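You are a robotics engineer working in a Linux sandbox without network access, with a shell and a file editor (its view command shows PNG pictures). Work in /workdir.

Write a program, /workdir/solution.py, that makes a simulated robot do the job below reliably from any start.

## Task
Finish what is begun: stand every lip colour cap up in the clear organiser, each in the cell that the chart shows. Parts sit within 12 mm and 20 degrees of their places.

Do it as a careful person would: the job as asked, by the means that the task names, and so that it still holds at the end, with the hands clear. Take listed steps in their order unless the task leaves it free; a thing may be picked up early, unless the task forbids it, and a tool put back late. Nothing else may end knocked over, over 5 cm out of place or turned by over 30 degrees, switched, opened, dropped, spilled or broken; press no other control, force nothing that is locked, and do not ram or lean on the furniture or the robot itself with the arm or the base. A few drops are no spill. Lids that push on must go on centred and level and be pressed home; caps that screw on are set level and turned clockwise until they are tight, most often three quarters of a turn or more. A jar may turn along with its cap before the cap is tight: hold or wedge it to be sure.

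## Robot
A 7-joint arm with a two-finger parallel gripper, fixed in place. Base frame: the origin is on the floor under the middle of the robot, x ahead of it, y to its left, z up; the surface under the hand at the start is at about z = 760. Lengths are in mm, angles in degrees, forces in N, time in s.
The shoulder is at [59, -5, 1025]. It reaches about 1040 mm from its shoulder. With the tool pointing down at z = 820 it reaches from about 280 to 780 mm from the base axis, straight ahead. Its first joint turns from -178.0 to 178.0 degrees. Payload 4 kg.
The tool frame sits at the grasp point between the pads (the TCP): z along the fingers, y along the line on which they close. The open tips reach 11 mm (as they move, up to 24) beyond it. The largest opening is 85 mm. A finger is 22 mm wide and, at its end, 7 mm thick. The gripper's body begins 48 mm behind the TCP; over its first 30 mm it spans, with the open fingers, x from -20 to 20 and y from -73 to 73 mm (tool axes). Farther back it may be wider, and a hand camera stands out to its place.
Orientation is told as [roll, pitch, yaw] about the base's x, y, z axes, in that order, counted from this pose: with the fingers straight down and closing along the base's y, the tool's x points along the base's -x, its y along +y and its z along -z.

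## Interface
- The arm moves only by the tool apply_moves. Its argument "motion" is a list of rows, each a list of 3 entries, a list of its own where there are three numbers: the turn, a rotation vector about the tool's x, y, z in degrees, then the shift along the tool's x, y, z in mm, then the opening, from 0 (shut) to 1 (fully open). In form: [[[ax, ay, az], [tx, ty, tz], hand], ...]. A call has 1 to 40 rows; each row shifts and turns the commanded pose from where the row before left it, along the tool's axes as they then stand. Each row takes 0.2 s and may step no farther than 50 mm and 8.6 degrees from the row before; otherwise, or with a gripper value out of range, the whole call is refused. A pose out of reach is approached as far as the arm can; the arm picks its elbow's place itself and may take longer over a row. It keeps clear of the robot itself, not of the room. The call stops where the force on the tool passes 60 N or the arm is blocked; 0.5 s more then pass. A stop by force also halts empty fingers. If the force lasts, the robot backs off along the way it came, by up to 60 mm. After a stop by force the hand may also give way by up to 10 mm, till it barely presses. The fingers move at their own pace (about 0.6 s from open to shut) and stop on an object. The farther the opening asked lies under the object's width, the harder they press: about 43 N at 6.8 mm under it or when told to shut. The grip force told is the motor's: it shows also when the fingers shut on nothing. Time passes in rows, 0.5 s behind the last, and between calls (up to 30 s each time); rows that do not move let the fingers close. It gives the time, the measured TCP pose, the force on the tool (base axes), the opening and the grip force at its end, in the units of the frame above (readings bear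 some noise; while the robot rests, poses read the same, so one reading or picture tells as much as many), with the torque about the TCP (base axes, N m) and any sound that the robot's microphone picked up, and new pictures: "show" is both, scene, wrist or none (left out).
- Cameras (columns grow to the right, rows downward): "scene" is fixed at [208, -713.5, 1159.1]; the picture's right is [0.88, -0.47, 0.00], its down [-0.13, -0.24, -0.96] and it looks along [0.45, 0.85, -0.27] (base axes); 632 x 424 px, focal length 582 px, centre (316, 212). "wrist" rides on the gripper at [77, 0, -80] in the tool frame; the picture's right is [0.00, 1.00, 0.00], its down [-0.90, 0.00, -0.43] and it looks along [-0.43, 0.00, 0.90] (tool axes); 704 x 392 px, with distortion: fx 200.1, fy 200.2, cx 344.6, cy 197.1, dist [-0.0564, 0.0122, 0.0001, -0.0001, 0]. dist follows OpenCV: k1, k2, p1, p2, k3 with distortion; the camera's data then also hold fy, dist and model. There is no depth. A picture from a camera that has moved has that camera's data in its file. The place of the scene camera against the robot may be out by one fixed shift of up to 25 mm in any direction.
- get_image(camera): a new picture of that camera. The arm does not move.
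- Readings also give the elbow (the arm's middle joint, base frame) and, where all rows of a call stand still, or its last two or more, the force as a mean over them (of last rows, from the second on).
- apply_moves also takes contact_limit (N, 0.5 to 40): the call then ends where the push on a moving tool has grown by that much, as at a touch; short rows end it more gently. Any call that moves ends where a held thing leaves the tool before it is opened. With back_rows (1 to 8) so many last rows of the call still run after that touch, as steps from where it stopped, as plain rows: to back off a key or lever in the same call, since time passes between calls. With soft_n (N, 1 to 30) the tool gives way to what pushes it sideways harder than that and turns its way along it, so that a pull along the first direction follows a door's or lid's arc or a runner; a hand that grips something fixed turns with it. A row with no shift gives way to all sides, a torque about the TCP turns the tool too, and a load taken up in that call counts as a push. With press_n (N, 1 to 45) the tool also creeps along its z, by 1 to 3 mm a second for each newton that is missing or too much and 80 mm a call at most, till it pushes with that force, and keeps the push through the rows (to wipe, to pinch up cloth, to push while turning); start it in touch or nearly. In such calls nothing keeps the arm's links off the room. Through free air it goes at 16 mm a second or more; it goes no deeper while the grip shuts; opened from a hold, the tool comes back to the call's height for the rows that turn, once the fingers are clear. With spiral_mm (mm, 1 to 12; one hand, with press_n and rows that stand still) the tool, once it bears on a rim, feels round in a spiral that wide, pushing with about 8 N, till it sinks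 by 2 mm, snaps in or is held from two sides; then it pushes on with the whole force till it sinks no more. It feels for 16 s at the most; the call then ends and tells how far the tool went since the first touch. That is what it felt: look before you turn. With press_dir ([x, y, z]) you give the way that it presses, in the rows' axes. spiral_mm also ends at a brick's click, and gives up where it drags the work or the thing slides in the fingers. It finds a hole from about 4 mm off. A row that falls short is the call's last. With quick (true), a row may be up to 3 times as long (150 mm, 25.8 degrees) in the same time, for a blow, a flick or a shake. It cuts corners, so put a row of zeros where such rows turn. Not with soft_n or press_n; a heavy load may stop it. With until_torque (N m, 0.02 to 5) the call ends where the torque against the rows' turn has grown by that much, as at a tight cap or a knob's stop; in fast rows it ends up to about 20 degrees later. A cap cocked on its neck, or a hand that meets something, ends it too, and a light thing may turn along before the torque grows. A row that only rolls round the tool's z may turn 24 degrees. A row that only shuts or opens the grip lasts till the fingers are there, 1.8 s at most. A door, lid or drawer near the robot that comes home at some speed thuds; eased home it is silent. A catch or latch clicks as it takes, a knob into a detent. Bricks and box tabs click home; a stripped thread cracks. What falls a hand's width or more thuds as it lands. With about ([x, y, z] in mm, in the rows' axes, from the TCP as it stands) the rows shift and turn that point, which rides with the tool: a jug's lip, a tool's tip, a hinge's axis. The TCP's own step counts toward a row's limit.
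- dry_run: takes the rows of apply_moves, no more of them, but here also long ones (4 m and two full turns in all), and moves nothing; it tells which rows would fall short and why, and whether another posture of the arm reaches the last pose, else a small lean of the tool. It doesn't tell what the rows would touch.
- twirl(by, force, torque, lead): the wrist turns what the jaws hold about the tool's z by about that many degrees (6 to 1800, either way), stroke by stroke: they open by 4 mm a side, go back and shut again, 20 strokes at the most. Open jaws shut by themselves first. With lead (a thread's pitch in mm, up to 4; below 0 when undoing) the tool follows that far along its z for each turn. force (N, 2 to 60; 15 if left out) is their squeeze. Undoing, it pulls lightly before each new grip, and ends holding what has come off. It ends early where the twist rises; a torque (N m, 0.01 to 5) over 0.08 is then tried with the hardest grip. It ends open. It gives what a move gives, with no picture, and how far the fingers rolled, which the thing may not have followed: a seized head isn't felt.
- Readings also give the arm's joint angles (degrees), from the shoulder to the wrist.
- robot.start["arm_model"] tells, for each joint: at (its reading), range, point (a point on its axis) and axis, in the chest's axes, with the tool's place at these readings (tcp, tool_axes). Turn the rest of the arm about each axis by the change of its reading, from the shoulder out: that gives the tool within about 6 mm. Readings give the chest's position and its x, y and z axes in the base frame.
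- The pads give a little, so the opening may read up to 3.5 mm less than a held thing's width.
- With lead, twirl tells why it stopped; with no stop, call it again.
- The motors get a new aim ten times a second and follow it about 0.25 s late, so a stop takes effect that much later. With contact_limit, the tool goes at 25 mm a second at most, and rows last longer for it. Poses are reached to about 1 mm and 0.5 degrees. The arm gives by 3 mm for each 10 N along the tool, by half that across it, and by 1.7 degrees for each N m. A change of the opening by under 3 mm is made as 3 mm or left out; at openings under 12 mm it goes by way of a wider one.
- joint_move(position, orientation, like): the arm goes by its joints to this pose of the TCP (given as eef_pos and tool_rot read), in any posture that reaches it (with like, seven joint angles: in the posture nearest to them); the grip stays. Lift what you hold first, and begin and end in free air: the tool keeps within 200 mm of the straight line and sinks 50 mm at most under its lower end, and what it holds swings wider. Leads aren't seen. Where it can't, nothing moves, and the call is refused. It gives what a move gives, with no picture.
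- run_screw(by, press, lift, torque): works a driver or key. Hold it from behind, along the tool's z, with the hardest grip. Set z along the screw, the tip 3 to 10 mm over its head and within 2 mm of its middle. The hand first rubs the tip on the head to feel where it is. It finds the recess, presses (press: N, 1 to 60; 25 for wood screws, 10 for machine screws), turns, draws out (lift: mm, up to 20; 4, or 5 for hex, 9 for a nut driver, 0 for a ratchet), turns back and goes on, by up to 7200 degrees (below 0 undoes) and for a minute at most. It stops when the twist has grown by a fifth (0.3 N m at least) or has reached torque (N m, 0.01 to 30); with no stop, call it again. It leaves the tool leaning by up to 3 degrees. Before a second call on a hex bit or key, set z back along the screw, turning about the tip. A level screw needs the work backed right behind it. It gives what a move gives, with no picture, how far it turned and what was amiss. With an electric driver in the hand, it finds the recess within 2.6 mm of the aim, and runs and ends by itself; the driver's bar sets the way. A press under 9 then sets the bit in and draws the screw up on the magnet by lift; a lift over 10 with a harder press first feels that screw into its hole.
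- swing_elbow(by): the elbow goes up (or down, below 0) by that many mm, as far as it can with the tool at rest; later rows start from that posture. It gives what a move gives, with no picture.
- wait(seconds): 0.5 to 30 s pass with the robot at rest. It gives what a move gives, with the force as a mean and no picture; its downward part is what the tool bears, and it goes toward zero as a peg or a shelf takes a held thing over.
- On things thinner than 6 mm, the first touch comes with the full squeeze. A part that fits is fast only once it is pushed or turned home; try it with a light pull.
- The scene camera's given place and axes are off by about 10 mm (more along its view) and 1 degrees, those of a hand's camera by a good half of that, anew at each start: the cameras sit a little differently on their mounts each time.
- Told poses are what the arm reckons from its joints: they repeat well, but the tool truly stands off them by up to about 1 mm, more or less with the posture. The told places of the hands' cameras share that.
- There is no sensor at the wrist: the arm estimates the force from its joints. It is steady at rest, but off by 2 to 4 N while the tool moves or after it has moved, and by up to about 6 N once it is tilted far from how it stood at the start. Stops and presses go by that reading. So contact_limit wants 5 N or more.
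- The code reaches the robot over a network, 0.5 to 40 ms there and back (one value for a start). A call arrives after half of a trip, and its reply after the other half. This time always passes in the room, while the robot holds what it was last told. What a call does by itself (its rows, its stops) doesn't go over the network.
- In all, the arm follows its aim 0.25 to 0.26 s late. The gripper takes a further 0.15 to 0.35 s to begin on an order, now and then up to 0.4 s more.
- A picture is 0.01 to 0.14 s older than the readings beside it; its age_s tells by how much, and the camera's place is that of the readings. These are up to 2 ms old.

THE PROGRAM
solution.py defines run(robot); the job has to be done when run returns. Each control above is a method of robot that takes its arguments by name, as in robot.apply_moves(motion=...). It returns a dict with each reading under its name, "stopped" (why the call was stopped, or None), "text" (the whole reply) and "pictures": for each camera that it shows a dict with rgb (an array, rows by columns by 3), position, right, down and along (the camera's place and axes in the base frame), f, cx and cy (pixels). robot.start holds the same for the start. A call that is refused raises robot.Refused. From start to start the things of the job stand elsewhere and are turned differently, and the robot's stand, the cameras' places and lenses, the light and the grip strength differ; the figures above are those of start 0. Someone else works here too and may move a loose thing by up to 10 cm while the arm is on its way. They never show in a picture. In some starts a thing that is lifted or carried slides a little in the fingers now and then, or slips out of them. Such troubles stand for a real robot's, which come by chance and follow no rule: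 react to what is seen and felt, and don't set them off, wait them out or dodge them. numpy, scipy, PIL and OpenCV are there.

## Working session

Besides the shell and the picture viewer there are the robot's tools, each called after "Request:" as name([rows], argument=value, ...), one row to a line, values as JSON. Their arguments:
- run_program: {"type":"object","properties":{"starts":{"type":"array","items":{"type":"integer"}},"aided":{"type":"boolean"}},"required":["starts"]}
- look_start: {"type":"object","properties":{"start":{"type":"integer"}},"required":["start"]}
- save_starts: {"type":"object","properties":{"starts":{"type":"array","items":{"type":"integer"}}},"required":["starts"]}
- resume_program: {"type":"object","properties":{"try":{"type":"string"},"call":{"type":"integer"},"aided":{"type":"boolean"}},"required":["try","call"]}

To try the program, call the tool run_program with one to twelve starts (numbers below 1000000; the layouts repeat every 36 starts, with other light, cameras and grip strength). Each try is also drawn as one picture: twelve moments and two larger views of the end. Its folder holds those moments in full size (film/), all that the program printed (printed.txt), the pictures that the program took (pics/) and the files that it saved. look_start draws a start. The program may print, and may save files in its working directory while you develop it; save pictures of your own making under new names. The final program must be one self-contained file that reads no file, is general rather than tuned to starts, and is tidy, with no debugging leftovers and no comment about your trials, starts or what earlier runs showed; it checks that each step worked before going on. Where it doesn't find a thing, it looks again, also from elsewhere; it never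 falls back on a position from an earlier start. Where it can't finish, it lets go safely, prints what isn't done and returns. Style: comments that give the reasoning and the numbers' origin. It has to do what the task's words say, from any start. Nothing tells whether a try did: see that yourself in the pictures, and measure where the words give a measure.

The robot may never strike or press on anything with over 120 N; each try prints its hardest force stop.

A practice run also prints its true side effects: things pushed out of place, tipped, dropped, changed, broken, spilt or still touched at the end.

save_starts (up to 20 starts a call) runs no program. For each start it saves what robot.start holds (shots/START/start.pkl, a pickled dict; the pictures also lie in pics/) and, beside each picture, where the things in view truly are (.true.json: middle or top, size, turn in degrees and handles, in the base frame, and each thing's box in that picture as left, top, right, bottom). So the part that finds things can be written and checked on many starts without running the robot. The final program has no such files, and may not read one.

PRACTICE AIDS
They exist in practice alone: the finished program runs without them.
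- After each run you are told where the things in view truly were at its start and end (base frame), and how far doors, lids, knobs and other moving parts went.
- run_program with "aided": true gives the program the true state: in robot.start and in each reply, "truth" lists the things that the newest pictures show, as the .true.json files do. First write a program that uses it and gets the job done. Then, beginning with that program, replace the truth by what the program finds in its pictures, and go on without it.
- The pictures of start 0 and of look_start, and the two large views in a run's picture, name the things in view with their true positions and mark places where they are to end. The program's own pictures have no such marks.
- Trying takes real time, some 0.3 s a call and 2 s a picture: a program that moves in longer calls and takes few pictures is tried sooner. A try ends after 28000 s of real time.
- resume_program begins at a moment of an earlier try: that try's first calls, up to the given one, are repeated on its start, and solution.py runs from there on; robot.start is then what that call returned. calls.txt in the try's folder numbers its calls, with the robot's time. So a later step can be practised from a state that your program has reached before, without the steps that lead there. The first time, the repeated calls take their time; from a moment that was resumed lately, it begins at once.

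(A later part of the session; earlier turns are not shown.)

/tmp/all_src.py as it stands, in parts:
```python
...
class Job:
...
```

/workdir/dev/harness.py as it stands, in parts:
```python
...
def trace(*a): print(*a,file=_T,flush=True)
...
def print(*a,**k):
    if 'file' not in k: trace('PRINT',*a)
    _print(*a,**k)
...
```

View /tmp/a.png

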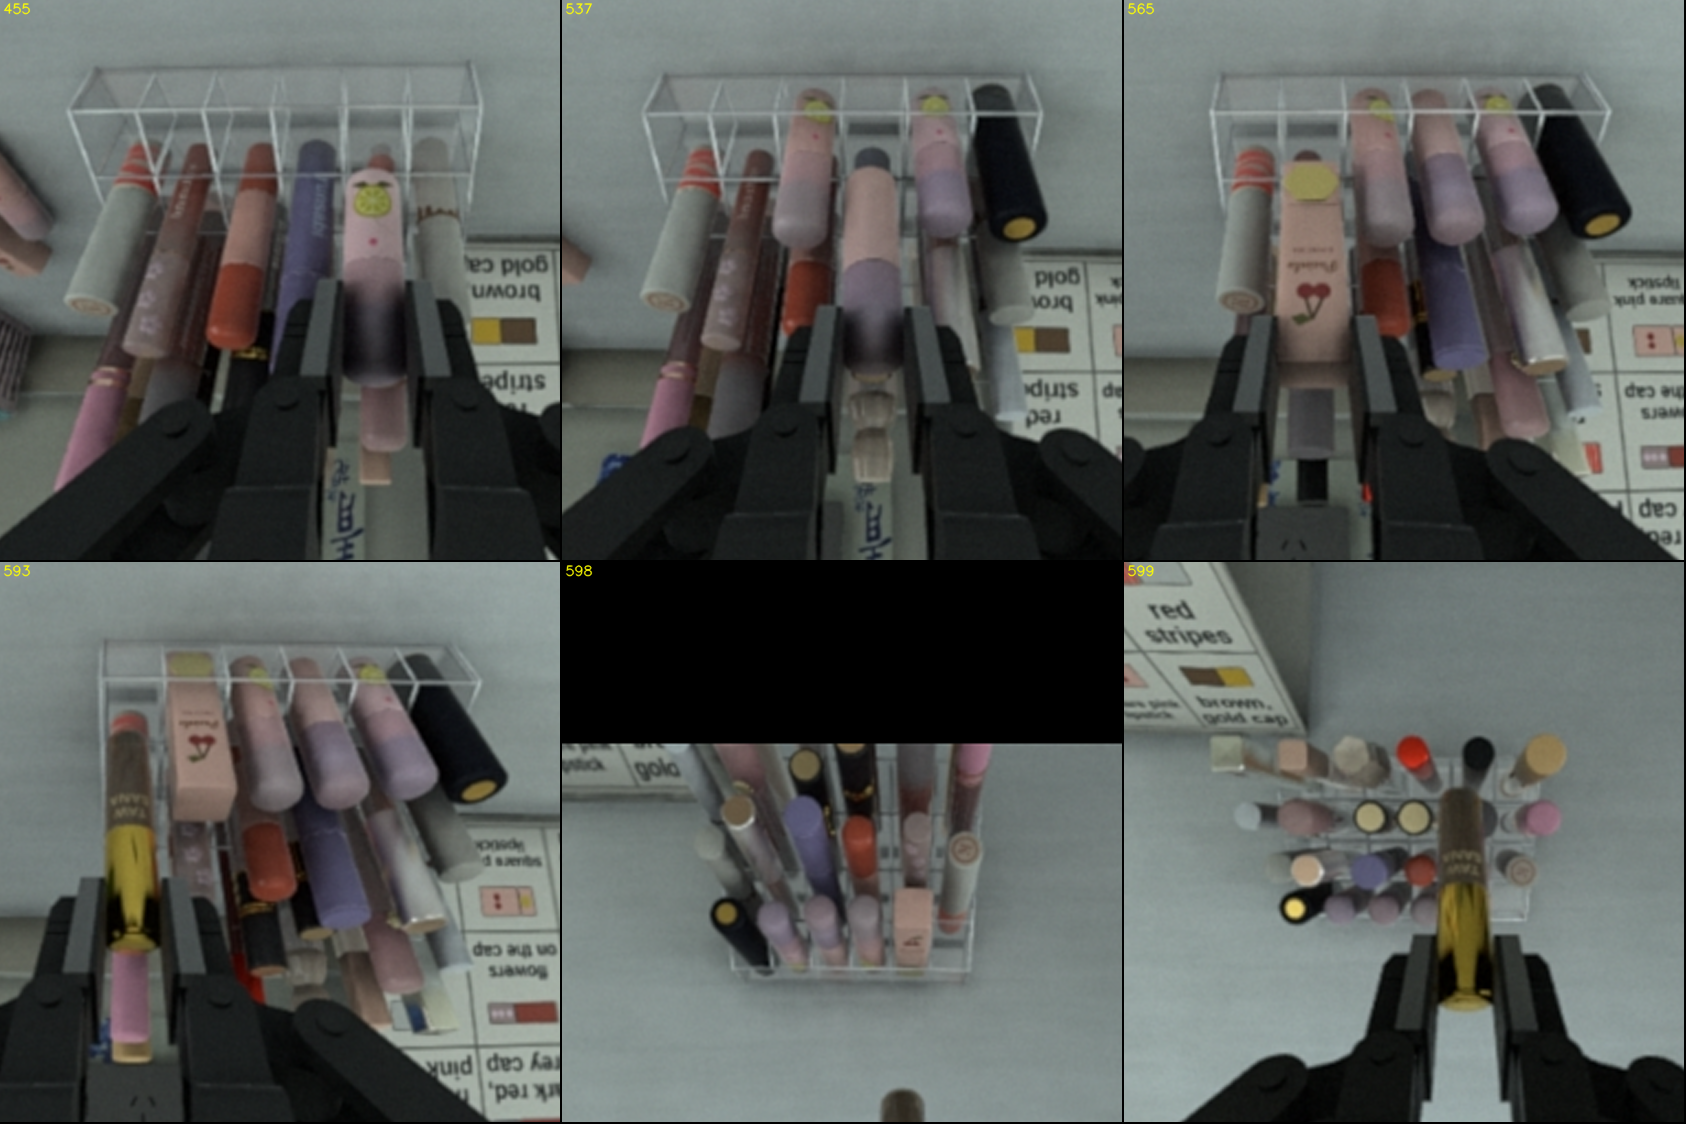

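```bash
cd /workdir; cat > dev/calls.py <<'E'
import sys,re
d,a,b=sys.argv[1],int(sys.argv[2]),int(sys.argv[3]); cur=0
for l in open(f'/workdir/runs/{d}/trace.txt'):
    m=re.match(r' *#(\d+)',l)
    if m: cur=int(m[1])
    if a<=cur<=b and (len(sys.argv)>4 or not re.search('fit_lying|-> None|Job.refit|Job.stand_up|> Job.pick',l)):
        l=re.sub(r' +',' ',l.strip()).replace(', ',','); l=re.sub(r' w\d+ c\d+','',l); l=re.sub(r'(\d)\.\d(?=[,\]])',r'\1',l) if m else re.sub(r' \d+\.\ds$','',l)
        print(re.sub(r'stopped in row (\d+): the force on the tool changed.*',r'contact\1',l)[:150])
E
python dev/calls.py 015_start101 104 117; echo; python dev/calls.py 015_start101 257 275; echo; python dev/calls.py 015_start13 373 422 | grep -v "97[45]\]"
```

```text
#104 apply [626,124,830] [0,-0,-3] F [-0,0,0] g 85.1 0.0 J [ 3 49 -18 74 15 59 154] PIC
carrying_grip -> G(P[620. 125.5 785.1][ 0. 0. -4.] w22.0 room2.0 cost0.8)
#105 apply [619,125,811] [0,0,-4] F [-0,-0,1] g 21.8 0.0 J [ 3 51 -17 75 16 57 152]
#106 apply [619,125,785] [-0,0,-4] F [0,0,2] g 21.8 0.0 J [ 4 53 -17 77 17 53 151]
#107 apply [619,125,785] [-0,0,-4] F [0,0,2] g 15.7 25.6 J [ 4 53 -17 77 17 53 151]
#108 apply [620,125,829] [-0,0,-4] F [-1,-0,0] g 15.7 26.5 J [ 3 49 -18 75 16 59 152] PIC
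Job.pick -> True
>>> Job.lay_down
free_spot -> P[572.9 331.4 785. ][ 0. 0. 30.]
#109 joint [573,331,829] [0,-0,30] F [-1,-0,-0] g 15.7 25.7 J [ 20 56 -30 65 27 66 161]
#110 apply [572,330,807] [0,-0,30] F [-1,-0,-0] g 15.7 25.6 J [ 20 57 -29 66 27 63 160] PIC
#111 apply [572,331,784] [-0,0,30] F [-0,-0,1] g 15.7 25.7 J [ 20 59 -29 66 28 62 160]
#112 apply [572,331,829] [0,0,30] F [0,-0,0] g 25.6 0.1 J [ 20 56 -30 64 27 66 161]
>> Job.advance short,black cap
standing_grip -> G(P[567.3 328.4 781.5][ 0. 62. -150.] w24.0 room3.0 cost0.0)
#113 apply [572,332,855] [-0,0,30] F [0,-0,0] g 25.6 0.0 J [ 20 54 -31 63 26 69 162]
#114 joint [550,418,818] [21,-1,-23] F [-0,-0,1] g 25.6 0.0 J [ 24 49 -22 84 14 30 111]
#115 joint [550,421,838] [32,27,-76] F [-0,0,0] g 25.6 0.1 J [ 26 43 -15 106 3 -9 58]
#116 joint [567,328,911] [-0,61,-150] F [-2,-0,0] g 25.6 0.1 J [ 30 37 -7 128 -9 -48 7]
#117 apply [567,327,826] [0,62,-149] F [-1,-0,2] g 85.1 0.1 J [ 30 52 -6 128 -7 -62 6] PIC
standing_grip -> G(P[567.5 326.6 781.5][ 0. 62. -147.8] w24.0 room3.0 cost0.0)

#257 apply [696,0,897] [0,-27,-1] F [-2,-0,1] g 19.8 0.2 J [-18 39 -29 92 40 29 146]
#258 apply [695,0,932] [0,-27,-1] F [-1,-0,0] g 19.8 0.1 J [-20 37 -32 89 38 34 149] PIC
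Job.insert -> True
>> Job.advance dark red,grey cap
standing_grip -> G(P[578.7 223. 781.5][ -0. 62. -158.9] w25.0 room3.0 cost0.0)
#259 apply [665,0,932] [0,-27,-1] F [-0,-1,-0] g 19.8 0.0 J [-20 33 -31 96 36 31 149]
#260 joint [639,170,858] [38,-5,-51] F [-0,-2,1] g 19.8 0.0 J [ -6 39 -22 110 16 -3 107]
#261 joint [591,235,831] [39,35,-92] F [-0,-1,1] g 19.8 0.1 J [ 8 44 -13 126 10 -37 51]
#262 joint [550,212,851] [0,61,-159] F [-2,0,0] g 19.8 0.1 J [ 22 48 -6 141 -6 -71 4]
#263 apply [579,222,826] [0,61,-158] F [-2,-0,1] g 85.1 0.1 J [ 21 52 -5 135 -4 -69 4] PIC
standing_grip -> G(P[580.1 219.4 781.5][ -0. 62. -156.9] w25.0 room3.0 cost0.0)
#264 apply [579,219,807] [0,61,-157] F [-2,-1,2] g 25.0 0.0 J [ 19 56 -4 134 -1 -72 4]
#265 apply [580,219,781] [-0,62,-157] F [-1,-0,3] g 25.0 0.1 J [ 19 61 -4 133 0 -76 4]
#266 apply [580,219,781] [-0,62,-157] F [-1,-0,3] g 17.3 25.6 J [ 19 61 -4 133 0 -76 4]
#267 apply [579,219,827] [0,61,-156] F [-1,-0,-0] g 17.3 25.8 J [ 19 52 -4 135 0 -69 4] PIC
Job.pick -> True
>>> Job.insert
#268 apply [550,209,1027] [0,61,-156] F [-2,-1,-0] g 17.3 25.8 J [ 17 12 -7 134 -2 -29 3]
#269 joint [585,92,981] [-43,25,122] F [-1,0,0] g 17.3 25.9 J [ 13 15 2 127 -11 -11 -46]
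#270 joint [581,0,953] [-34,-13,69] F [-1,0,-0] g 17.3 25.9 J [ 12 16 13 120 -21 7 -96]
#271 joint [566,-60,946] [0,-27,-1] F [-1,0,-0] g 17.3 25.8 J [ 10 18 24 114 -30 25 -145]
#272 apply [695,-75,945] [0,-27,-1] F [-3,-0,-0] g 17.3 25.5 J [ 8 34 25 89 -32 36 -149] PIC
fit_organiser -> (P[697.9 -37.8 760. ][180. 0. 178.6],0.99)
seating -> (0.50,-0.50)
#273 apply [696,-75,899] [0,-27,-1] F [-2,-1,4] g 17.3 26.0 J [ 5 37 22 92 -36 29 -144]
#274 apply [695,-75,896] [0,-27,-1] F [-2,-1,2] g 19.8 0.0 J [ 5 37 21 92 -36 29 -144]
#275 apply [695,-75,932] [0,-27,-1] F [-2,-1,-0] g 19.8 0.0 J [ 6 34 23 90 -32 34 -148] PIC
Job.insert -> True
>> Job.advance mauve,pink cap
standing_grip -> G(P[572.8 261.5 781.5][ 0. 62. -155.1] w22.0 room3.0 cost0.0)

#373 apply [457,165,854] [0,-27,-4] F [-0,-2,1] g 19.6 0.0 J [ 60 26 34 131 25 5 119]
#374 apply [456,165,889] [0,-27,-4] F [-0,-2,1] g 19.6 0.2 J [ 60 20 32 128 26 13 120] PIC
Job.insert -> True
>> Job.advance coral and pink
standing_grip -> G(P[642.5 67.7 781.5][ 0. 62. -70.4] w16.0 room-6.2 cost9.4)
carrying_grip -> G(P[632.5 91.4 785.1][ 0. 0. -70.4] w19.0 room-1.0 cost4.1)
carrying_grip -> G(P[593.9 162.9 787.7][ 10. 0. 104.6] w19.5 room1.9 cost3.1)
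carrying_grip -> G(P[621.8 53.2 790.4][-11. -24.6 171.8] w23.0 room-1.0 cost6.1)
#375 apply [457,166,1009] [0,-27,-4] F [-0,-3,1] g 19.6 0.2 J [ 62 5 30 116 22 39 128]
#376 joint [555,143,947] [1,-18,-36] F [-2,-2,-0] g 19.6 0.0 J [ 37 26 17 96 10 48 115]
#377 joint [632,91,830] [0,0,-70] F [-0,-2,1] g 19.6 0.2 J [ 9 48 0 74 0 58 101]
#378 apply [632,91,829] [-0,0,-70] F [0,-2,1] g 85.1 0.0 J [ 9 48 0 74 0 58 101] PIC
PRINT Looking again: pale pink,lemon is no longer where it was.
>> Job.survey
#379 apply [632,91,855] [-0,0,-70] F [-1,-2,1] g 85.1 0.1 J [ 9 46 0 72 0 62 101]
#380 joint [586,-27,926] [6,7,-124] F [-0,-2,1] g 85.1 0.0 J [-6 30 -1 91 -4 50 63]
fit_organiser -> (P[477.1 101.3 760. ][-180. 0. 175.5],0.48)
fit_organiser -> (P[828.4 235.1 760. ][180. 0. 180.],0.27)
PRINT Looking again: the organiser is not in sight.
>> Job.survey
#389 joint [630,100,973] [-1,14,-178] F [-1,-2,2] g 85.1 0.1 J [12 30 2 82 0 53 -9]
#392 apply [679,-190,976] [-0,20,-179] F [-1,-3,1] g 85.1 0.0 J [-20 36 1 72 -9 53 25] PIC
fit_organiser -> (P[476.5 101.7 760. ][180. 0. 175.5],0.50)
fit_organiser -> (P[792.6 230.4 760. ][-180. 0. 179.7],0.24)
PRINT Looking again: the organiser is not in sight.
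>> Job.survey
#398 joint [631,39,969] [-1,15,-179] F [-1,-3,1] g 85.1 0.1 J [ 4 29 1 85 -1 51 -3]
#405 apply [705,120,973] [-0,19,179] F [-1,-2,1] g 85.1 0.1 J [ 11 37 -2 70 6 53 -16] PIC
fit_organiser -> (P[475.7 100.5 760. ][180. 0. 173.3],0.51)
>> Job.advance coral and pink
standing_grip -> G(P[641.9 65.9 781.5][ 0. 62. -71.2] w16.0 room-6.4 cost9.6)
carrying_grip -> G(P[634.3 83.6 785.1][ 0. 0. -71.2] w19.0 room-1.3 cost4.5)
carrying_grip -> G(P[590.4 157.1 786.9][ 0. 12. -73.6] w18.5 room1.3 cost3.1)
carrying_grip -> G(P[594. 59.4 785. ][ 0. 0. 168.8] w20.0 room-2.0 cost5.0)
#408 joint [592,223,936] [4,5,-127] F [-1,-1,1] g 50.0 0.1 J [22 36 -2 76 2 60 28]
#409 joint [590,157,917] [-0,11,-73] F [-0,-2,1] g 50.0 0.1 J [ 7 40 -6 74 -9 68 99]
#410 apply [589,156,831] [0,11,-73] F [-0,-2,0] g 50.0 0.1 J [ 6 46 -6 80 -9 56 101] PIC
PRINT Looking again: pale pink,lemon is no longer where it was.
>> Job.survey
#411 apply [590,156,917] [0,11,-73] F [-0,-1,-0] g 50.0 0.1 J [ 6 40 -7 74 -8 67 98]
#412 joint [572,7,950] [2,12,-126] F [-0,-1,2] g 50.0 0.0 J [-8 26 -4 92 -9 53 62]
#415 apply [660,-119,973] [-0,19,179] F [-3,-3,0] g 85.1 0.0 J [-13 31 1 81 -7 49 18] PIC
#420 apply [540,450,976] [-0,20,179] F [-1,-3,1] g 85.1 0.1 J [ 53 42 5 62 13 64 -54] PIC
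fit_organiser -> (P[477. 101.3 760. ][180. 0. 175.7],0.48)
fit_organiser -> (P[828.2 236.1 760. ][-180. 0. 179.6],0.26)
PRINT Looking again: the organiser is not in sight.
>> Job.survey
#421 joint [633,96,973] [-2,14,-179] F [-1,-4,1] g 85.1 0.1 J [ 8 30 -2 82 2 53 -10]
```

```bash
cd /workdir; ls; wc -l src/*.py dev/*.py; cat dev/harness.py dev/build.py; df -h /workdir | tail -1; du -sh runs
```

```text
dev
mont.py
pics
runs
shots
solution.py
src
start0
tab.py
    17 src/a_head.py
   118 src/b_geometry.py
    57 src/c_hand.py
   156 src/d_camera.py
   334 src/e_tubes.py
   100 src/f_organiser.py
    84 src/g_scene.py
   176 src/h_grips.py
   126 src/i_hand.py
   202 src/j_job.py
    48 dev/ba.py
     6 dev/build.py
     2 dev/cache.py
     8 dev/calls.py
    17 dev/evalfind.py
    28 dev/exp_base.py
    36 dev/fake.py
    87 dev/fing.py
    11 dev/forces.py
    36 dev/geo.py
    54 dev/harness.py
    14 dev/jumps.py
    28 dev/learn.py
    61 dev/lib.py
    14 dev/mk.py
    58 dev/orgfit.py
    26 dev/simjob.py
    30 dev/survey_main.py
  1934 total
import pickle,time,traceback
np.set_printoptions(suppress=True,precision=1,linewidth=250)
_T=open('trace.txt','a'); _LOG=[]; _EV=[]; _t0=time.time()
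def trace(*a): print(*a,file=_T,flush=True)
def _s(x):
    if isinstance(x,Tube): return f'<{x.kind.name} {x.middle} h{bearing(x.axis):.1f} z{x.axis[2]:.2f}>'
    if isinstance(x,Kind): return x.name
    if isinstance(x,Pose): return f'P{x.at}{Rotation.from_matrix(x.axes@FINGERS_DOWN).as_euler("xyz",degrees=True)}'
    if isinstance(x,Grip): return f'G({_s(x.pose)} w{x.opening:.1f} room{x.room:.1f} cost{x.cost:.1f})'
    if isinstance(x,(tuple,list)): return '('+', '.join(_s(y) for y in x[:6])+')'
    if isinstance(x,(float,np.floating)): return '%.2f'%x
    if isinstance(x,(int,bool,str,np.bool_)) or x is None: return str(x)
    if isinstance(x,np.ndarray) and x.size<8: return str(x)
    return '.'
def _p(x):
    if isinstance(x,Tube): return ('T',x.kind.name,x.foot,x.axis)
    if isinstance(x,Pose): return ('P',x.at,x.axes)
    if isinstance(x,(tuple,list)): return [_p(y) for y in x]
    if isinstance(x,dict): return [_p(y) for y in x.values()]
    return x if isinstance(x,(int,float,str,np.floating)) else None
class _Proxy:
    def __init__(s,r): s._r=r; s.start=r.start; s.Refused=r.Refused; s._rec(r.start,'start',{})
    def _rec(s,r,n,kw):
        c=dict(r); c['pictures']={k:{**p,'rgb':cv2.imencode('.png',p['rgb'])[1]} for k,p in (r.get('pictures') or {}).items()}
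        j=_JOB[0] if _JOB else None
        if j and j.scene: c['belief']=dict(held=_p(j.hand.held),org=_p(j.scene.organiser),lying=_p(j.scene.lying),standing=_p(j.scene.standing),mount=_p(j.hand.mount),ctx=list(_CTX))
        c['call']=(n,kw); _LOG.append(c)
        trace('   #%d'%(len(_LOG)-1),n[:5],'w%.0f c%.0f'%(time.time()-_t0,r['clock']),r['eef_pos'],r['tool_rot'],'F',r['wrist_force'],'g',r['grip_width'],r['gripper_force'],'J',np.array(r['joint angles']).round().astype(int),'PIC' if c['pictures'] else '',('STOP '+r['stopped'][:110]) if r.get('stopped') else '',[ (k,r[k]) for k in r if 'sound' in k or 'heard' in k] or '')
        return r
    def __getattr__(s,n):
        f=getattr(s._r,n); return lambda **kw: s._rec(f(**kw),n,kw)
_JOB=[]; _CTX=[]
def _wrap(f,name,pre):
    def g(*a,**k):
        if name.startswith('Job') and not _JOB: _JOB.append(a[0])
        if pre: trace('>'*(1+len(_CTX)),name,' '.join(x for x in map(_s,a) if x!='.'))
        elif any(c in('Job.survey','free_spot') for c in _CTX) and name in('fit_lying','standing_grip'): return f(*a,**k)
        _CTX.append(name); t=time.process_time()
        try: r=f(*a,**k)
        finally: _CTX.pop()
        if r is not None or not pre: trace(' '*(1+len(_CTX)),name,'->',_s(r),'%.1fs'%(time.process_time()-t))
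        _EV.append((len(_LOG)-1,name,_p(a),_p(r)))
        return r
    return g
for _n in [n for n in vars(Job) if not n.startswith('_') and n!='work']: setattr(Job,_n,_wrap(getattr(Job,_n),'Job.'+_n,True))
for _n in TRACED: globals()[_n]=_wrap(globals()[_n],_n,False)
_run=run; _print=print
def print(*a,**k):
    if 'file' not in k: trace('PRINT',*a)
    _print(*a,**k)
def run(robot):
    try: _run(_Proxy(robot))
    except BaseException: trace(traceback.format_exc()); raise
    finally: pickle.dump((_LOG,_EV),open('log.pkl','wb'))
import glob,sys
src='\n\n'.join(open(f).read() for f in sorted(glob.glob('/workdir/src/[a-z]_*.py')))
if len(sys.argv)>1 and sys.argv[1]=='final': open('/workdir/solution.py','w').write(src)
else:
    extra=open(sys.argv[1]).read() if len(sys.argv)>1 else ''
    open('/workdir/solution.py','w').write(src+'\n'+extra+"\nTRACED=[n for n in 'fit_lying fit_organiser carrying_grip standing_grip free_spot seating fit_held fit_standing'.split() if n in globals()]\n"+open('/workdir/dev/harness.py').read())
/dev/vda        252G  3.0G   79G   4% /
1.4G	runs
```

```bash
cd /workdir; cat src/a_*.py src/b_*.py src/c_*.py src/d_*.py
```

```text
"""Stand every lip colour cap up in its cell of the clear organiser.

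Lengths are in mm, angles in degrees and forces in N, in the robot's base frame unless said otherwise.
"""
import functools
import itertools
import math
from dataclasses import dataclass, replace

import cv2
import numpy as np
from scipy.ndimage import distance_transform_edt, gaussian_filter1d, map_coordinates
from scipy.optimize import least_squares, milp
from scipy.spatial.transform import Rotation

TABLE = 760.0
UP = np.array([0.0, 0.0, 1.0])
# ---------------------------------------------------------------- poses and the arm

FINGERS_DOWN = np.diag([-1.0, 1.0, -1.0])       # the tool's axes at roll, pitch, yaw = 0
UPPER_ARM, FOREARM, WRIST_TO_TCP = 420.8, 314.4, 309.5      # distances between the points of the arm's model
JOINT_LIMITS = np.array([175, 126, 175, 145, 175, 117, 175])


def turn(axis, degrees):
    """Rotation matrix (or a stack of them) about 'x', 'y' or 'z'."""
    angle = np.radians(degrees)
    i = "xyz".index(axis)
    j, k = (i + 1) % 3, (i + 2) % 3
    matrix = np.zeros(np.shape(angle) + (3, 3))
    matrix[..., i, i] = 1
    matrix[..., j, j] = matrix[..., k, k] = np.cos(angle)
    matrix[..., k, j] = np.sin(angle)
    matrix[..., j, k] = -np.sin(angle)
    return matrix


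def level(heading):
    """Horizontal unit vector with this heading."""
    return turn("z", heading)[..., 0]


def bearing(vector):
    return math.degrees(math.atan2(vector[1], vector[0]))


def wrap(angle):
    return (angle + 180) % 360 - 180


def unit(vector):
    return vector / np.linalg.norm(vector, axis=-1, keepdims=True)


def attitude(yaw, pitch=0.0, roll=0.0):
    """Tool axes: at yaw 0 the camera is on the robot's side, pitch > 0 swings the fingers toward the camera's
    side, and roll leans the hand about the level line between the pads."""
    return turn("z", yaw) @ turn("x", roll) @ turn("y", pitch) @ FINGERS_DOWN


@dataclass
class Pose:
    at: np.ndarray
    axes: np.ndarray

    @staticmethod
    def read(reply):
        axes = Rotation.from_euler("xyz", reply["tool_rot"], degrees=True).as_matrix() @ FINGERS_DOWN
        return Pose(np.array(reply["eef_pos"], float), axes)

    def to_base(self, points):
        return points @ self.axes.T + self.at

    def to_own(self, points):
        return (points - self.at) @ self.axes

    def moved(self, shift):
        return Pose(self.at + shift, self.axes)

    def near(self, other, distance, degrees):
        cosine = ((self.axes * other.axes).sum() - 1) / 2
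        return math.dist(self.at, other.at) < distance and cosine > math.cos(math.radians(degrees))


class Arm:
    """Shoulder, elbow and wrist as ideal ball, hinge and ball. That is true to about 2 degrees: enough to choose
    a posture, which the robot then solves exactly."""

    def __init__(self, start):
        points = np.array(start["arm_model"]["point"])
        self.shoulder = np.array(start["chest position"]) + [points[0, 0], points[0, 1], points[1, 2]]

    def forward(self, joints):
        """The tool's pose, the elbow and the wrist at these joint angles."""
        upper = turn("z", joints[0]) @ turn("y", joints[1])
        lower = upper @ turn("z", -joints[2]) @ turn("y", joints[3])
        tool = lower @ turn("z", -joints[4]) @ turn("y", joints[5]) @ turn("z", 180 - joints[6])
        elbow = self.shoulder + UPPER_ARM * upper[:, 2]
        wrist = elbow + FOREARM * lower[:, 2]
        return Pose(wrist + WRIST_TO_TCP * tool[:, 2], tool), elbow, wrist

    def posture(self, pose, near=None):
        """(joint angles, awkwardness) of the plainest elbow-up posture at this pose; None where there is none
        that leaves the joints 6 degrees of play."""
        reach = pose.at - WRIST_TO_TCP * pose.axes[:, 2] - self.shoulder
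        span = np.linalg.norm(reach)
        if not 260 < span < 722:        # the elbow bends from 142 down to 22 degrees
            return None
        along = reach / span
        top = unit(UP - along * along[2])
        swivel = np.arange(-40, 41, 4.0)
        out = np.outer(np.cos(np.radians(swivel)), top) + np.outer(np.sin(np.radians(swivel)), np.cross(along, top))
        ahead = (UPPER_ARM ** 2 - FOREARM ** 2 + span ** 2) / (2 * span)
        elbow = ahead * along + math.sqrt(UPPER_ARM ** 2 - ahead ** 2) * out
        side = np.where(elbow[:, :2] @ reach[:2] < 0, -1, 1)        # the upper arm may lean backward
        j1 = np.degrees(np.arctan2(side * elbow[:, 1], side * elbow[:, 0]))
        j2 = side * np.degrees(np.arccos(elbow[:, 2] / UPPER_ARM))
        upper = turn("z", j1) @ turn("y", j2)
        forearm = np.einsum("nji,nj->ni", upper, (reach - elbow) / FOREARM)
        j3 = -np.degrees(np.arctan2(forearm[:, 1], forearm[:, 0]))
        j4 = np.degrees(np.arccos(forearm[:, 2]))
        rest = (upper @ turn("z", -j3) @ turn("y", j4)).transpose(0, 2, 1) @ pose.axes
        options = []
        for flip in (1, -1):
            j5 = -np.degrees(np.arctan2(flip * rest[:, 1, 2], flip * rest[:, 0, 2]))
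            j6 = flip * np.degrees(np.arccos(np.clip(rest[:, 2, 2], -1, 1)))
            j7 = wrap(180 - np.degrees(np.arctan2(flip * rest[:, 2, 1], -flip * rest[:, 2, 0])))
            options.append(np.stack([j1, j2, j3, j4, j5, j6, j7], axis=1))
        options = np.concatenate(options)
        play = (JOINT_LIMITS - abs(options))[:, [0, 1, 2, 4, 5, 6]].min(axis=1)
        cost = (np.tile(swivel, 2) / 25) ** 2 + (options[:, 4] / 90) ** 2 + (np.maximum(0, 25 - play) / 12) ** 2
        cost[play < 6] = np.inf
        travel = 0 if near is None else abs(options - near).max(axis=1) / 150
        best = np.argmin(cost + travel)
        return (options[best], cost[best]) if np.isfinite(cost[best]) else None
# ---------------------------------------------------------------- the shape of the hand

PAD_HALF_WIDTH, PAD_THICKNESS = 11.0, 7.5


def tip_reach(opening):
    """How far the finger tips reach beyond the TCP: each finger swings on a 57.5 mm link, so 10.5 mm when open
    and 24 mm when nearly shut."""
    return math.sqrt(57.5 ** 2 - (opening / 2 - 5.7) ** 2) - 33.6


def prism(outline, half_width, spacing):
    """Points on the walls of a body with this (y, z) outline that spans x = +-half_width."""
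    outline = np.array(outline, float)
    rim = np.concatenate([np.linspace(a, b, max(1, round(np.linalg.norm(b - a) / spacing)), endpoint=False)
                          for a, b in zip(outline, np.roll(outline, -1, axis=0))])
    layers = np.linspace(-half_width, half_width, max(3, round(2 * half_width / spacing) + 1))
    return np.array([[x, y, z] for x in layers for y, z in rim])


def link(a, b, radius):
    """Outline of a bar with round ends between two pivots."""
    arc = radius * level(bearing(b - a) + np.linspace(-90, 90, 5))[:, :2]
    return np.concatenate([b + arc, a - arc])


@functools.lru_cache(maxsize=None)
def finger_parts(opening):
    """Surface points (tool frame) of each convex part of both fingers at this whole opening, pads first.
    The linkage was measured in the hand camera's pictures."""
    y, z = opening / 2, tip_reach(opening)
    knuckle_root, driver_root = np.array([13.2, -78.0]), np.array([30.6, -84.0])
    knuckle = np.array([y + 7.5, z - 44.5])
    heel = knuckle + [18.0, -6.5]
    driver = driver_root + 31.7 * level(bearing(knuckle - knuckle_root) - 56.7)[:2]
    back = y + PAD_THICKNESS
    half = [prism([[y, z], [back, z], [back, z - 37.5], [y, z - 37.5]], PAD_HALF_WIDTH, 3.7),
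            prism([[back, z - 6], [y + 11, z - 8], [y + 13.4, z - 15], [y + 13.4, z - 41], [back, z - 41]], 6.7, 5),
            prism(link(knuckle, heel, 6), 6.7, 7), prism(link(heel, driver, 6), 12, 8),
            prism(link(driver_root, driver, 7), 12, 12), prism(link(knuckle_root, knuckle, 6.5), 19.5, 10)]
    return [part * [1, side, 1] for part in half for side in (1, -1)]


def drum(radius, front, back):
    return np.array([radius * level(a) + z * UP for a in range(0, 360, 20) for z in np.arange(front, back, -15)])


PALM = prism([[-14, -48.5], [14, -48.5], [38, -72], [38, -90], [-38, -90], [-38, -72]], 20, 10)
# The gripper's base, the arm's last link, the plug opposite the camera, and the camera on its bracket.
HAND_BODY = np.concatenate([
    PALM, drum(39, -82, -140), drum(48, -140, -350),
    prism([[-16, -98], [16, -98], [16, -145], [-16, -145]], 12.5, 12) + [-42.5, 0, 0],
    prism([[-26, -70], [26, -70], [26, -135], [-26, -135]], 28, 14) + [85, 0, 0]])


def hand_points(opening):
    return np.concatenate(finger_parts(round(opening)) + [HAND_BODY])
# ---------------------------------------------------------------- the hand camera

# Where the camera nominally sits in the tool frame; the axes are the picture's right, down and along.
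NOMINAL_MOUNT = Pose(np.array([77.1, 0.0, -80.6]), turn("y", -25.49) @ turn("z", 90))

# Straight edges of the outline of the open gripper's +y half (tool frame, from - to), ordered so that the
# background lies on the same side of each. They were measured in the hand camera's pictures.
FINGER_EDGES = np.array([
    [[9.52, -43.67, 8.75], [9.54, -48.60, 8.76]], [[-5.65, -42.55, 10.48], [6.62, -42.56, 10.48]],
    [[-10.99, -42.53, -24.60], [-10.99, -42.55, 4.85]], [[6.67, -55.90, -6.80], [6.67, -56.04, -21.80]],
    [[11.76, -73.70, -42.36], [11.76, -71.07, -63.28]], [[6.52, -61.90, -31.55], [6.52, -66.46, -33.22]],
    [[9.62, -8.44, -48.71], [9.63, -14.52, -48.69]], [[9.62, -0.97, -50.56], [9.62, -6.66, -49.03]],
    [[16.85, -39.73, -55.67], [16.85, -35.74, -60.37]]])


class View:
    """A picture of the hand camera, with the tool's pose and the opening at which it was taken."""

    def __init__(self, picture, tool, opening, mount):
        self.rgb = picture["rgb"].astype(np.float32)
        self.grey = self.rgb.mean(axis=2)
        self.focal = np.array([picture["f"], picture["fy"]])
        self.centre = np.array([picture["cx"], picture["cy"]]) - 0.5        # told from a pixel's corner
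        self.distortion = picture["dist"]
        self.tool, self.opening = tool, opening
        self.mount_at(mount)

    def mount_at(self, mount):
        self.camera = Pose(self.tool.to_base(mount.at), self.tool.axes @ mount.axes)

    def project(self, points):
        """Pixels (column, row) of base-frame points; far outside the picture for those that it can't show."""
        x, y, depth = np.moveaxis(self.camera.to_own(points), -1, 0)
        x, y = x / np.maximum(depth, 1), y / np.maximum(depth, 1)
        r2 = np.minimum(x * x + y * y, 6)       # the picture's corners lie at 5; beyond, the polynomial is void
        k1, k2, p1, p2, _ = self.distortion
        gain = 1 + r2 * (k1 + r2 * k2)
        lens = np.stack([x * gain + 2 * p1 * x * y + p2 * (r2 + 2 * x * x),
                         y * gain + p1 * (r2 + 2 * y * y) + 2 * p2 * x * y], axis=-1)
        return lens * self.focal + self.centre

    def inside(self, pixels):
        return ((pixels > 3) & (pixels < np.array(self.grey.shape[::-1]) - 4)).all(axis=-1)

    def silhouette(self, bodies, grow):
        """Mask of convex bodies, each given by points in the base frame, grown by some pixels."""
        mask = np.zeros(self.grey.shape, np.uint8)
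        for points in bodies:
            pixels = np.clip(self.project(points), -2000, 2000).round().astype(np.int32)
            cv2.fillConvexPoly(mask, cv2.convexHull(pixels), 1)
        return cv2.dilate(mask, np.ones((2 * grow + 1, 2 * grow + 1), np.uint8)) > 0

    def open_sky(self):
        """1 where the gripper does not hide the scene, else 0."""
        parts = finger_parts(round(self.opening)) + [PALM]
        mask = ~self.silhouette([self.tool.to_base(part) for part in parts], grow=2)
        mask[:2] = mask[-2:] = mask[:, :2] = mask[:, -2:] = False
        return mask.astype(np.float32)

    def tones(self):
        """Per pixel: lightness, redness and yellowness against the bare table near it (see tones_of). That takes
        out the exposure, the colour cast and the light's fall-off toward the wall."""
        logs = np.log(cv2.resize(self.rgb, None, fx=0.25, fy=0.25, interpolation=cv2.INTER_AREA) + 1)
        lightness = logs.mean(axis=2)
        tint = logs - lightness[..., None]
        slope = np.hypot(*np.gradient(lightness))
        table = (slope < 0.03) & (self.open_sky[2::4, 2::4] > 0) & (abs(tint).max(axis=2) < 0.15)
        table[0, 0] = True
        cast = np.median(tint[table], axis=0)
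        table &= abs(tint - cast).max(axis=2) < 0.04
        field = np.full_like(lightness, np.median(lightness[table]) if table.any() else 0)
        for tolerance in (0.6, 0.25):
            weight = (table & (abs(lightness - field) < tolerance)).astype(np.float32)
            field = field + cv2.GaussianBlur(weight * (lightness - field), (0, 0), 9) / (
                cv2.GaussianBlur(weight, (0, 0), 9) + 0.01)
        return tones_of(self.rgb / cv2.resize(np.exp(field[..., None] + cast), self.grey.shape[::-1]))


def tones_of(colours):
    """Log lightness, redness and yellowness of colours given as fractions of the table's. The added 0.25 keeps
    the grain of dark things small."""
    red, green, blue = np.moveaxis(np.log((colours + 0.25) / 1.25), -1, 0)
    return np.stack([(red + green + blue) / 3, red - green, green - blue], axis=-1).astype(np.float32)


def sample(image, pixels):
    """The image at pixels of any array shape, interpolated."""
    flat = pixels.reshape(-1, 2).astype(np.float32)
    rows = np.resize(flat, (-(-len(flat) // 1024), 1024, 2))        # OpenCV limits the side of a map
    values = cv2.remap(image, rows, None, cv2.INTER_LINEAR, borderMode=cv2.BORDER_REPLICATE)
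    return values.reshape((-1,) + image.shape[2:])[:len(flat)].reshape(pixels.shape[:-1] + image.shape[2:])


def across(view, points, directions):
    """Pixels of points on lines in space, and the lines' unit normals in the picture."""
    pixels = view.project(points)
    tangent = unit(view.project(points + 0.2 * unit(directions)) - pixels + 1e-9)
    return pixels, np.stack([-tangent[..., 1], tangent[..., 0]], axis=-1)


def strongest(grey, pixels, normals, reach, order):
    """Within reach (pixels) along each normal: where the picture brightens fastest (order 1) or has its
    brightest thin line (order 2), to a fraction of a pixel, and how strongly; 0 where there is no such peak."""
    steps = np.arange(-reach - 3, reach + 3.01, 0.25)
    tangents = normals[:, ::-1] * [1, -1]
    grid = pixels[:, None, None] + normals[:, None, None] * steps[:, None, None]
    grid = grid + tangents[:, None, None] * np.array([[-1.0], [0.0], [1.0]])
    profile = map_coordinates(grey, [grid[..., 1], grid[..., 0]], order=3, mode="nearest").mean(axis=2)
    response = gaussian_filter1d(profile, 3.2, axis=1, order=order, truncate=6) * (4 if order == 1 else -16)
    peak = 12 + response[:, 12:-12].argmax(axis=1)
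    before, at, after = (response[np.arange(len(peak)), peak + k] for k in (-1, 0, 1))
    offset = steps[peak] + 0.125 * (before - after) / np.minimum(before - 2 * at + after, -1e-9)
    is_peak = (at > before) & (at > after)
    return pixels + normals * np.where(is_peak, offset, 0)[:, None], np.where(is_peak, at, 0)


def calibrate_mount(views):
    """The camera's true place on the hand, from the open fingers' outline in several pictures of the table.
    It sits up to about 12 mm and 0.8 degrees off the nominal one, far more than a cell forgives."""
    # The gripper is the only thing that is dark in all the pictures.
    grey = np.sort([view.grey for view in views], axis=0)[-3:].mean(axis=0)
    view = View({"rgb": grey[..., None], "f": views[0].focal[0], "fy": views[0].focal[1],
                 "cx": views[0].centre[0] + 0.5, "cy": views[0].centre[1] + 0.5, "dist": views[0].distortion},
                Pose(np.zeros(3), np.eye(3)), 85, NOMINAL_MOUNT)
    edges = np.concatenate([FINGER_EDGES, FINGER_EDGES[:, ::-1] * [1, -1, 1]])
    directions = np.repeat(edges[:, 1] - edges[:, 0], 8, axis=0)
    points = np.linspace(edges[:, 0], edges[:, 1], 8, axis=1).reshape(-1, 3)

    def mount(error):
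        axes = NOMINAL_MOUNT.axes @ Rotation.from_rotvec(error[3:6], degrees=True).as_matrix()
        return Pose(NOMINAL_MOUNT.to_base(error[:3]), axes)

    shifts = np.array(list(itertools.product(np.arange(-18, 18.1, 1.2), repeat=3)))
    normals = across(view, points, directions)[1][1::3]
    pixels = view.project(points[1::3] - (shifts @ NOMINAL_MOUNT.axes.T)[:, None])
    log_grey = np.log(grey + 10)
    contrast = sample(log_grey, pixels + 3 * normals) - sample(log_grey, pixels - 3 * normals)
    contrast = np.where(view.inside(pixels), np.minimum(contrast, 0.8), 0.4)       # the palm may be out of frame
    error = np.r_[shifts[contrast.mean(axis=1).argmax()], 0, 0, 0, 0]
    for reach in (5, 3, 2):
        view.mount_at(mount(error))
        pixels, normals = across(view, points, directions)
        found, strength = strongest(grey, pixels, normals, reach, order=1)
        good = (strength > 0.06 * np.median(grey)) & view.inside(pixels)

        def misfit(error):      # the seventh number is how far blur widens the outline; the tail is the prior
            view.mount_at(mount(error))
            gaps = ((view.project(points) - found) * normals).sum(axis=1) + error[6]
            return np.r_[gaps[good], error * [0.03, 0.03, 0.03, 0.4, 0.4, 0.4, 0.5]]

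        error = least_squares(misfit, error, loss="soft_l1", f_scale=0.3).x
    if good.sum() < max(50, 0.8 * view.inside(pixels).sum()) or np.median(abs(misfit(error))) > 0.4:
        return None
    return mount(error)
```

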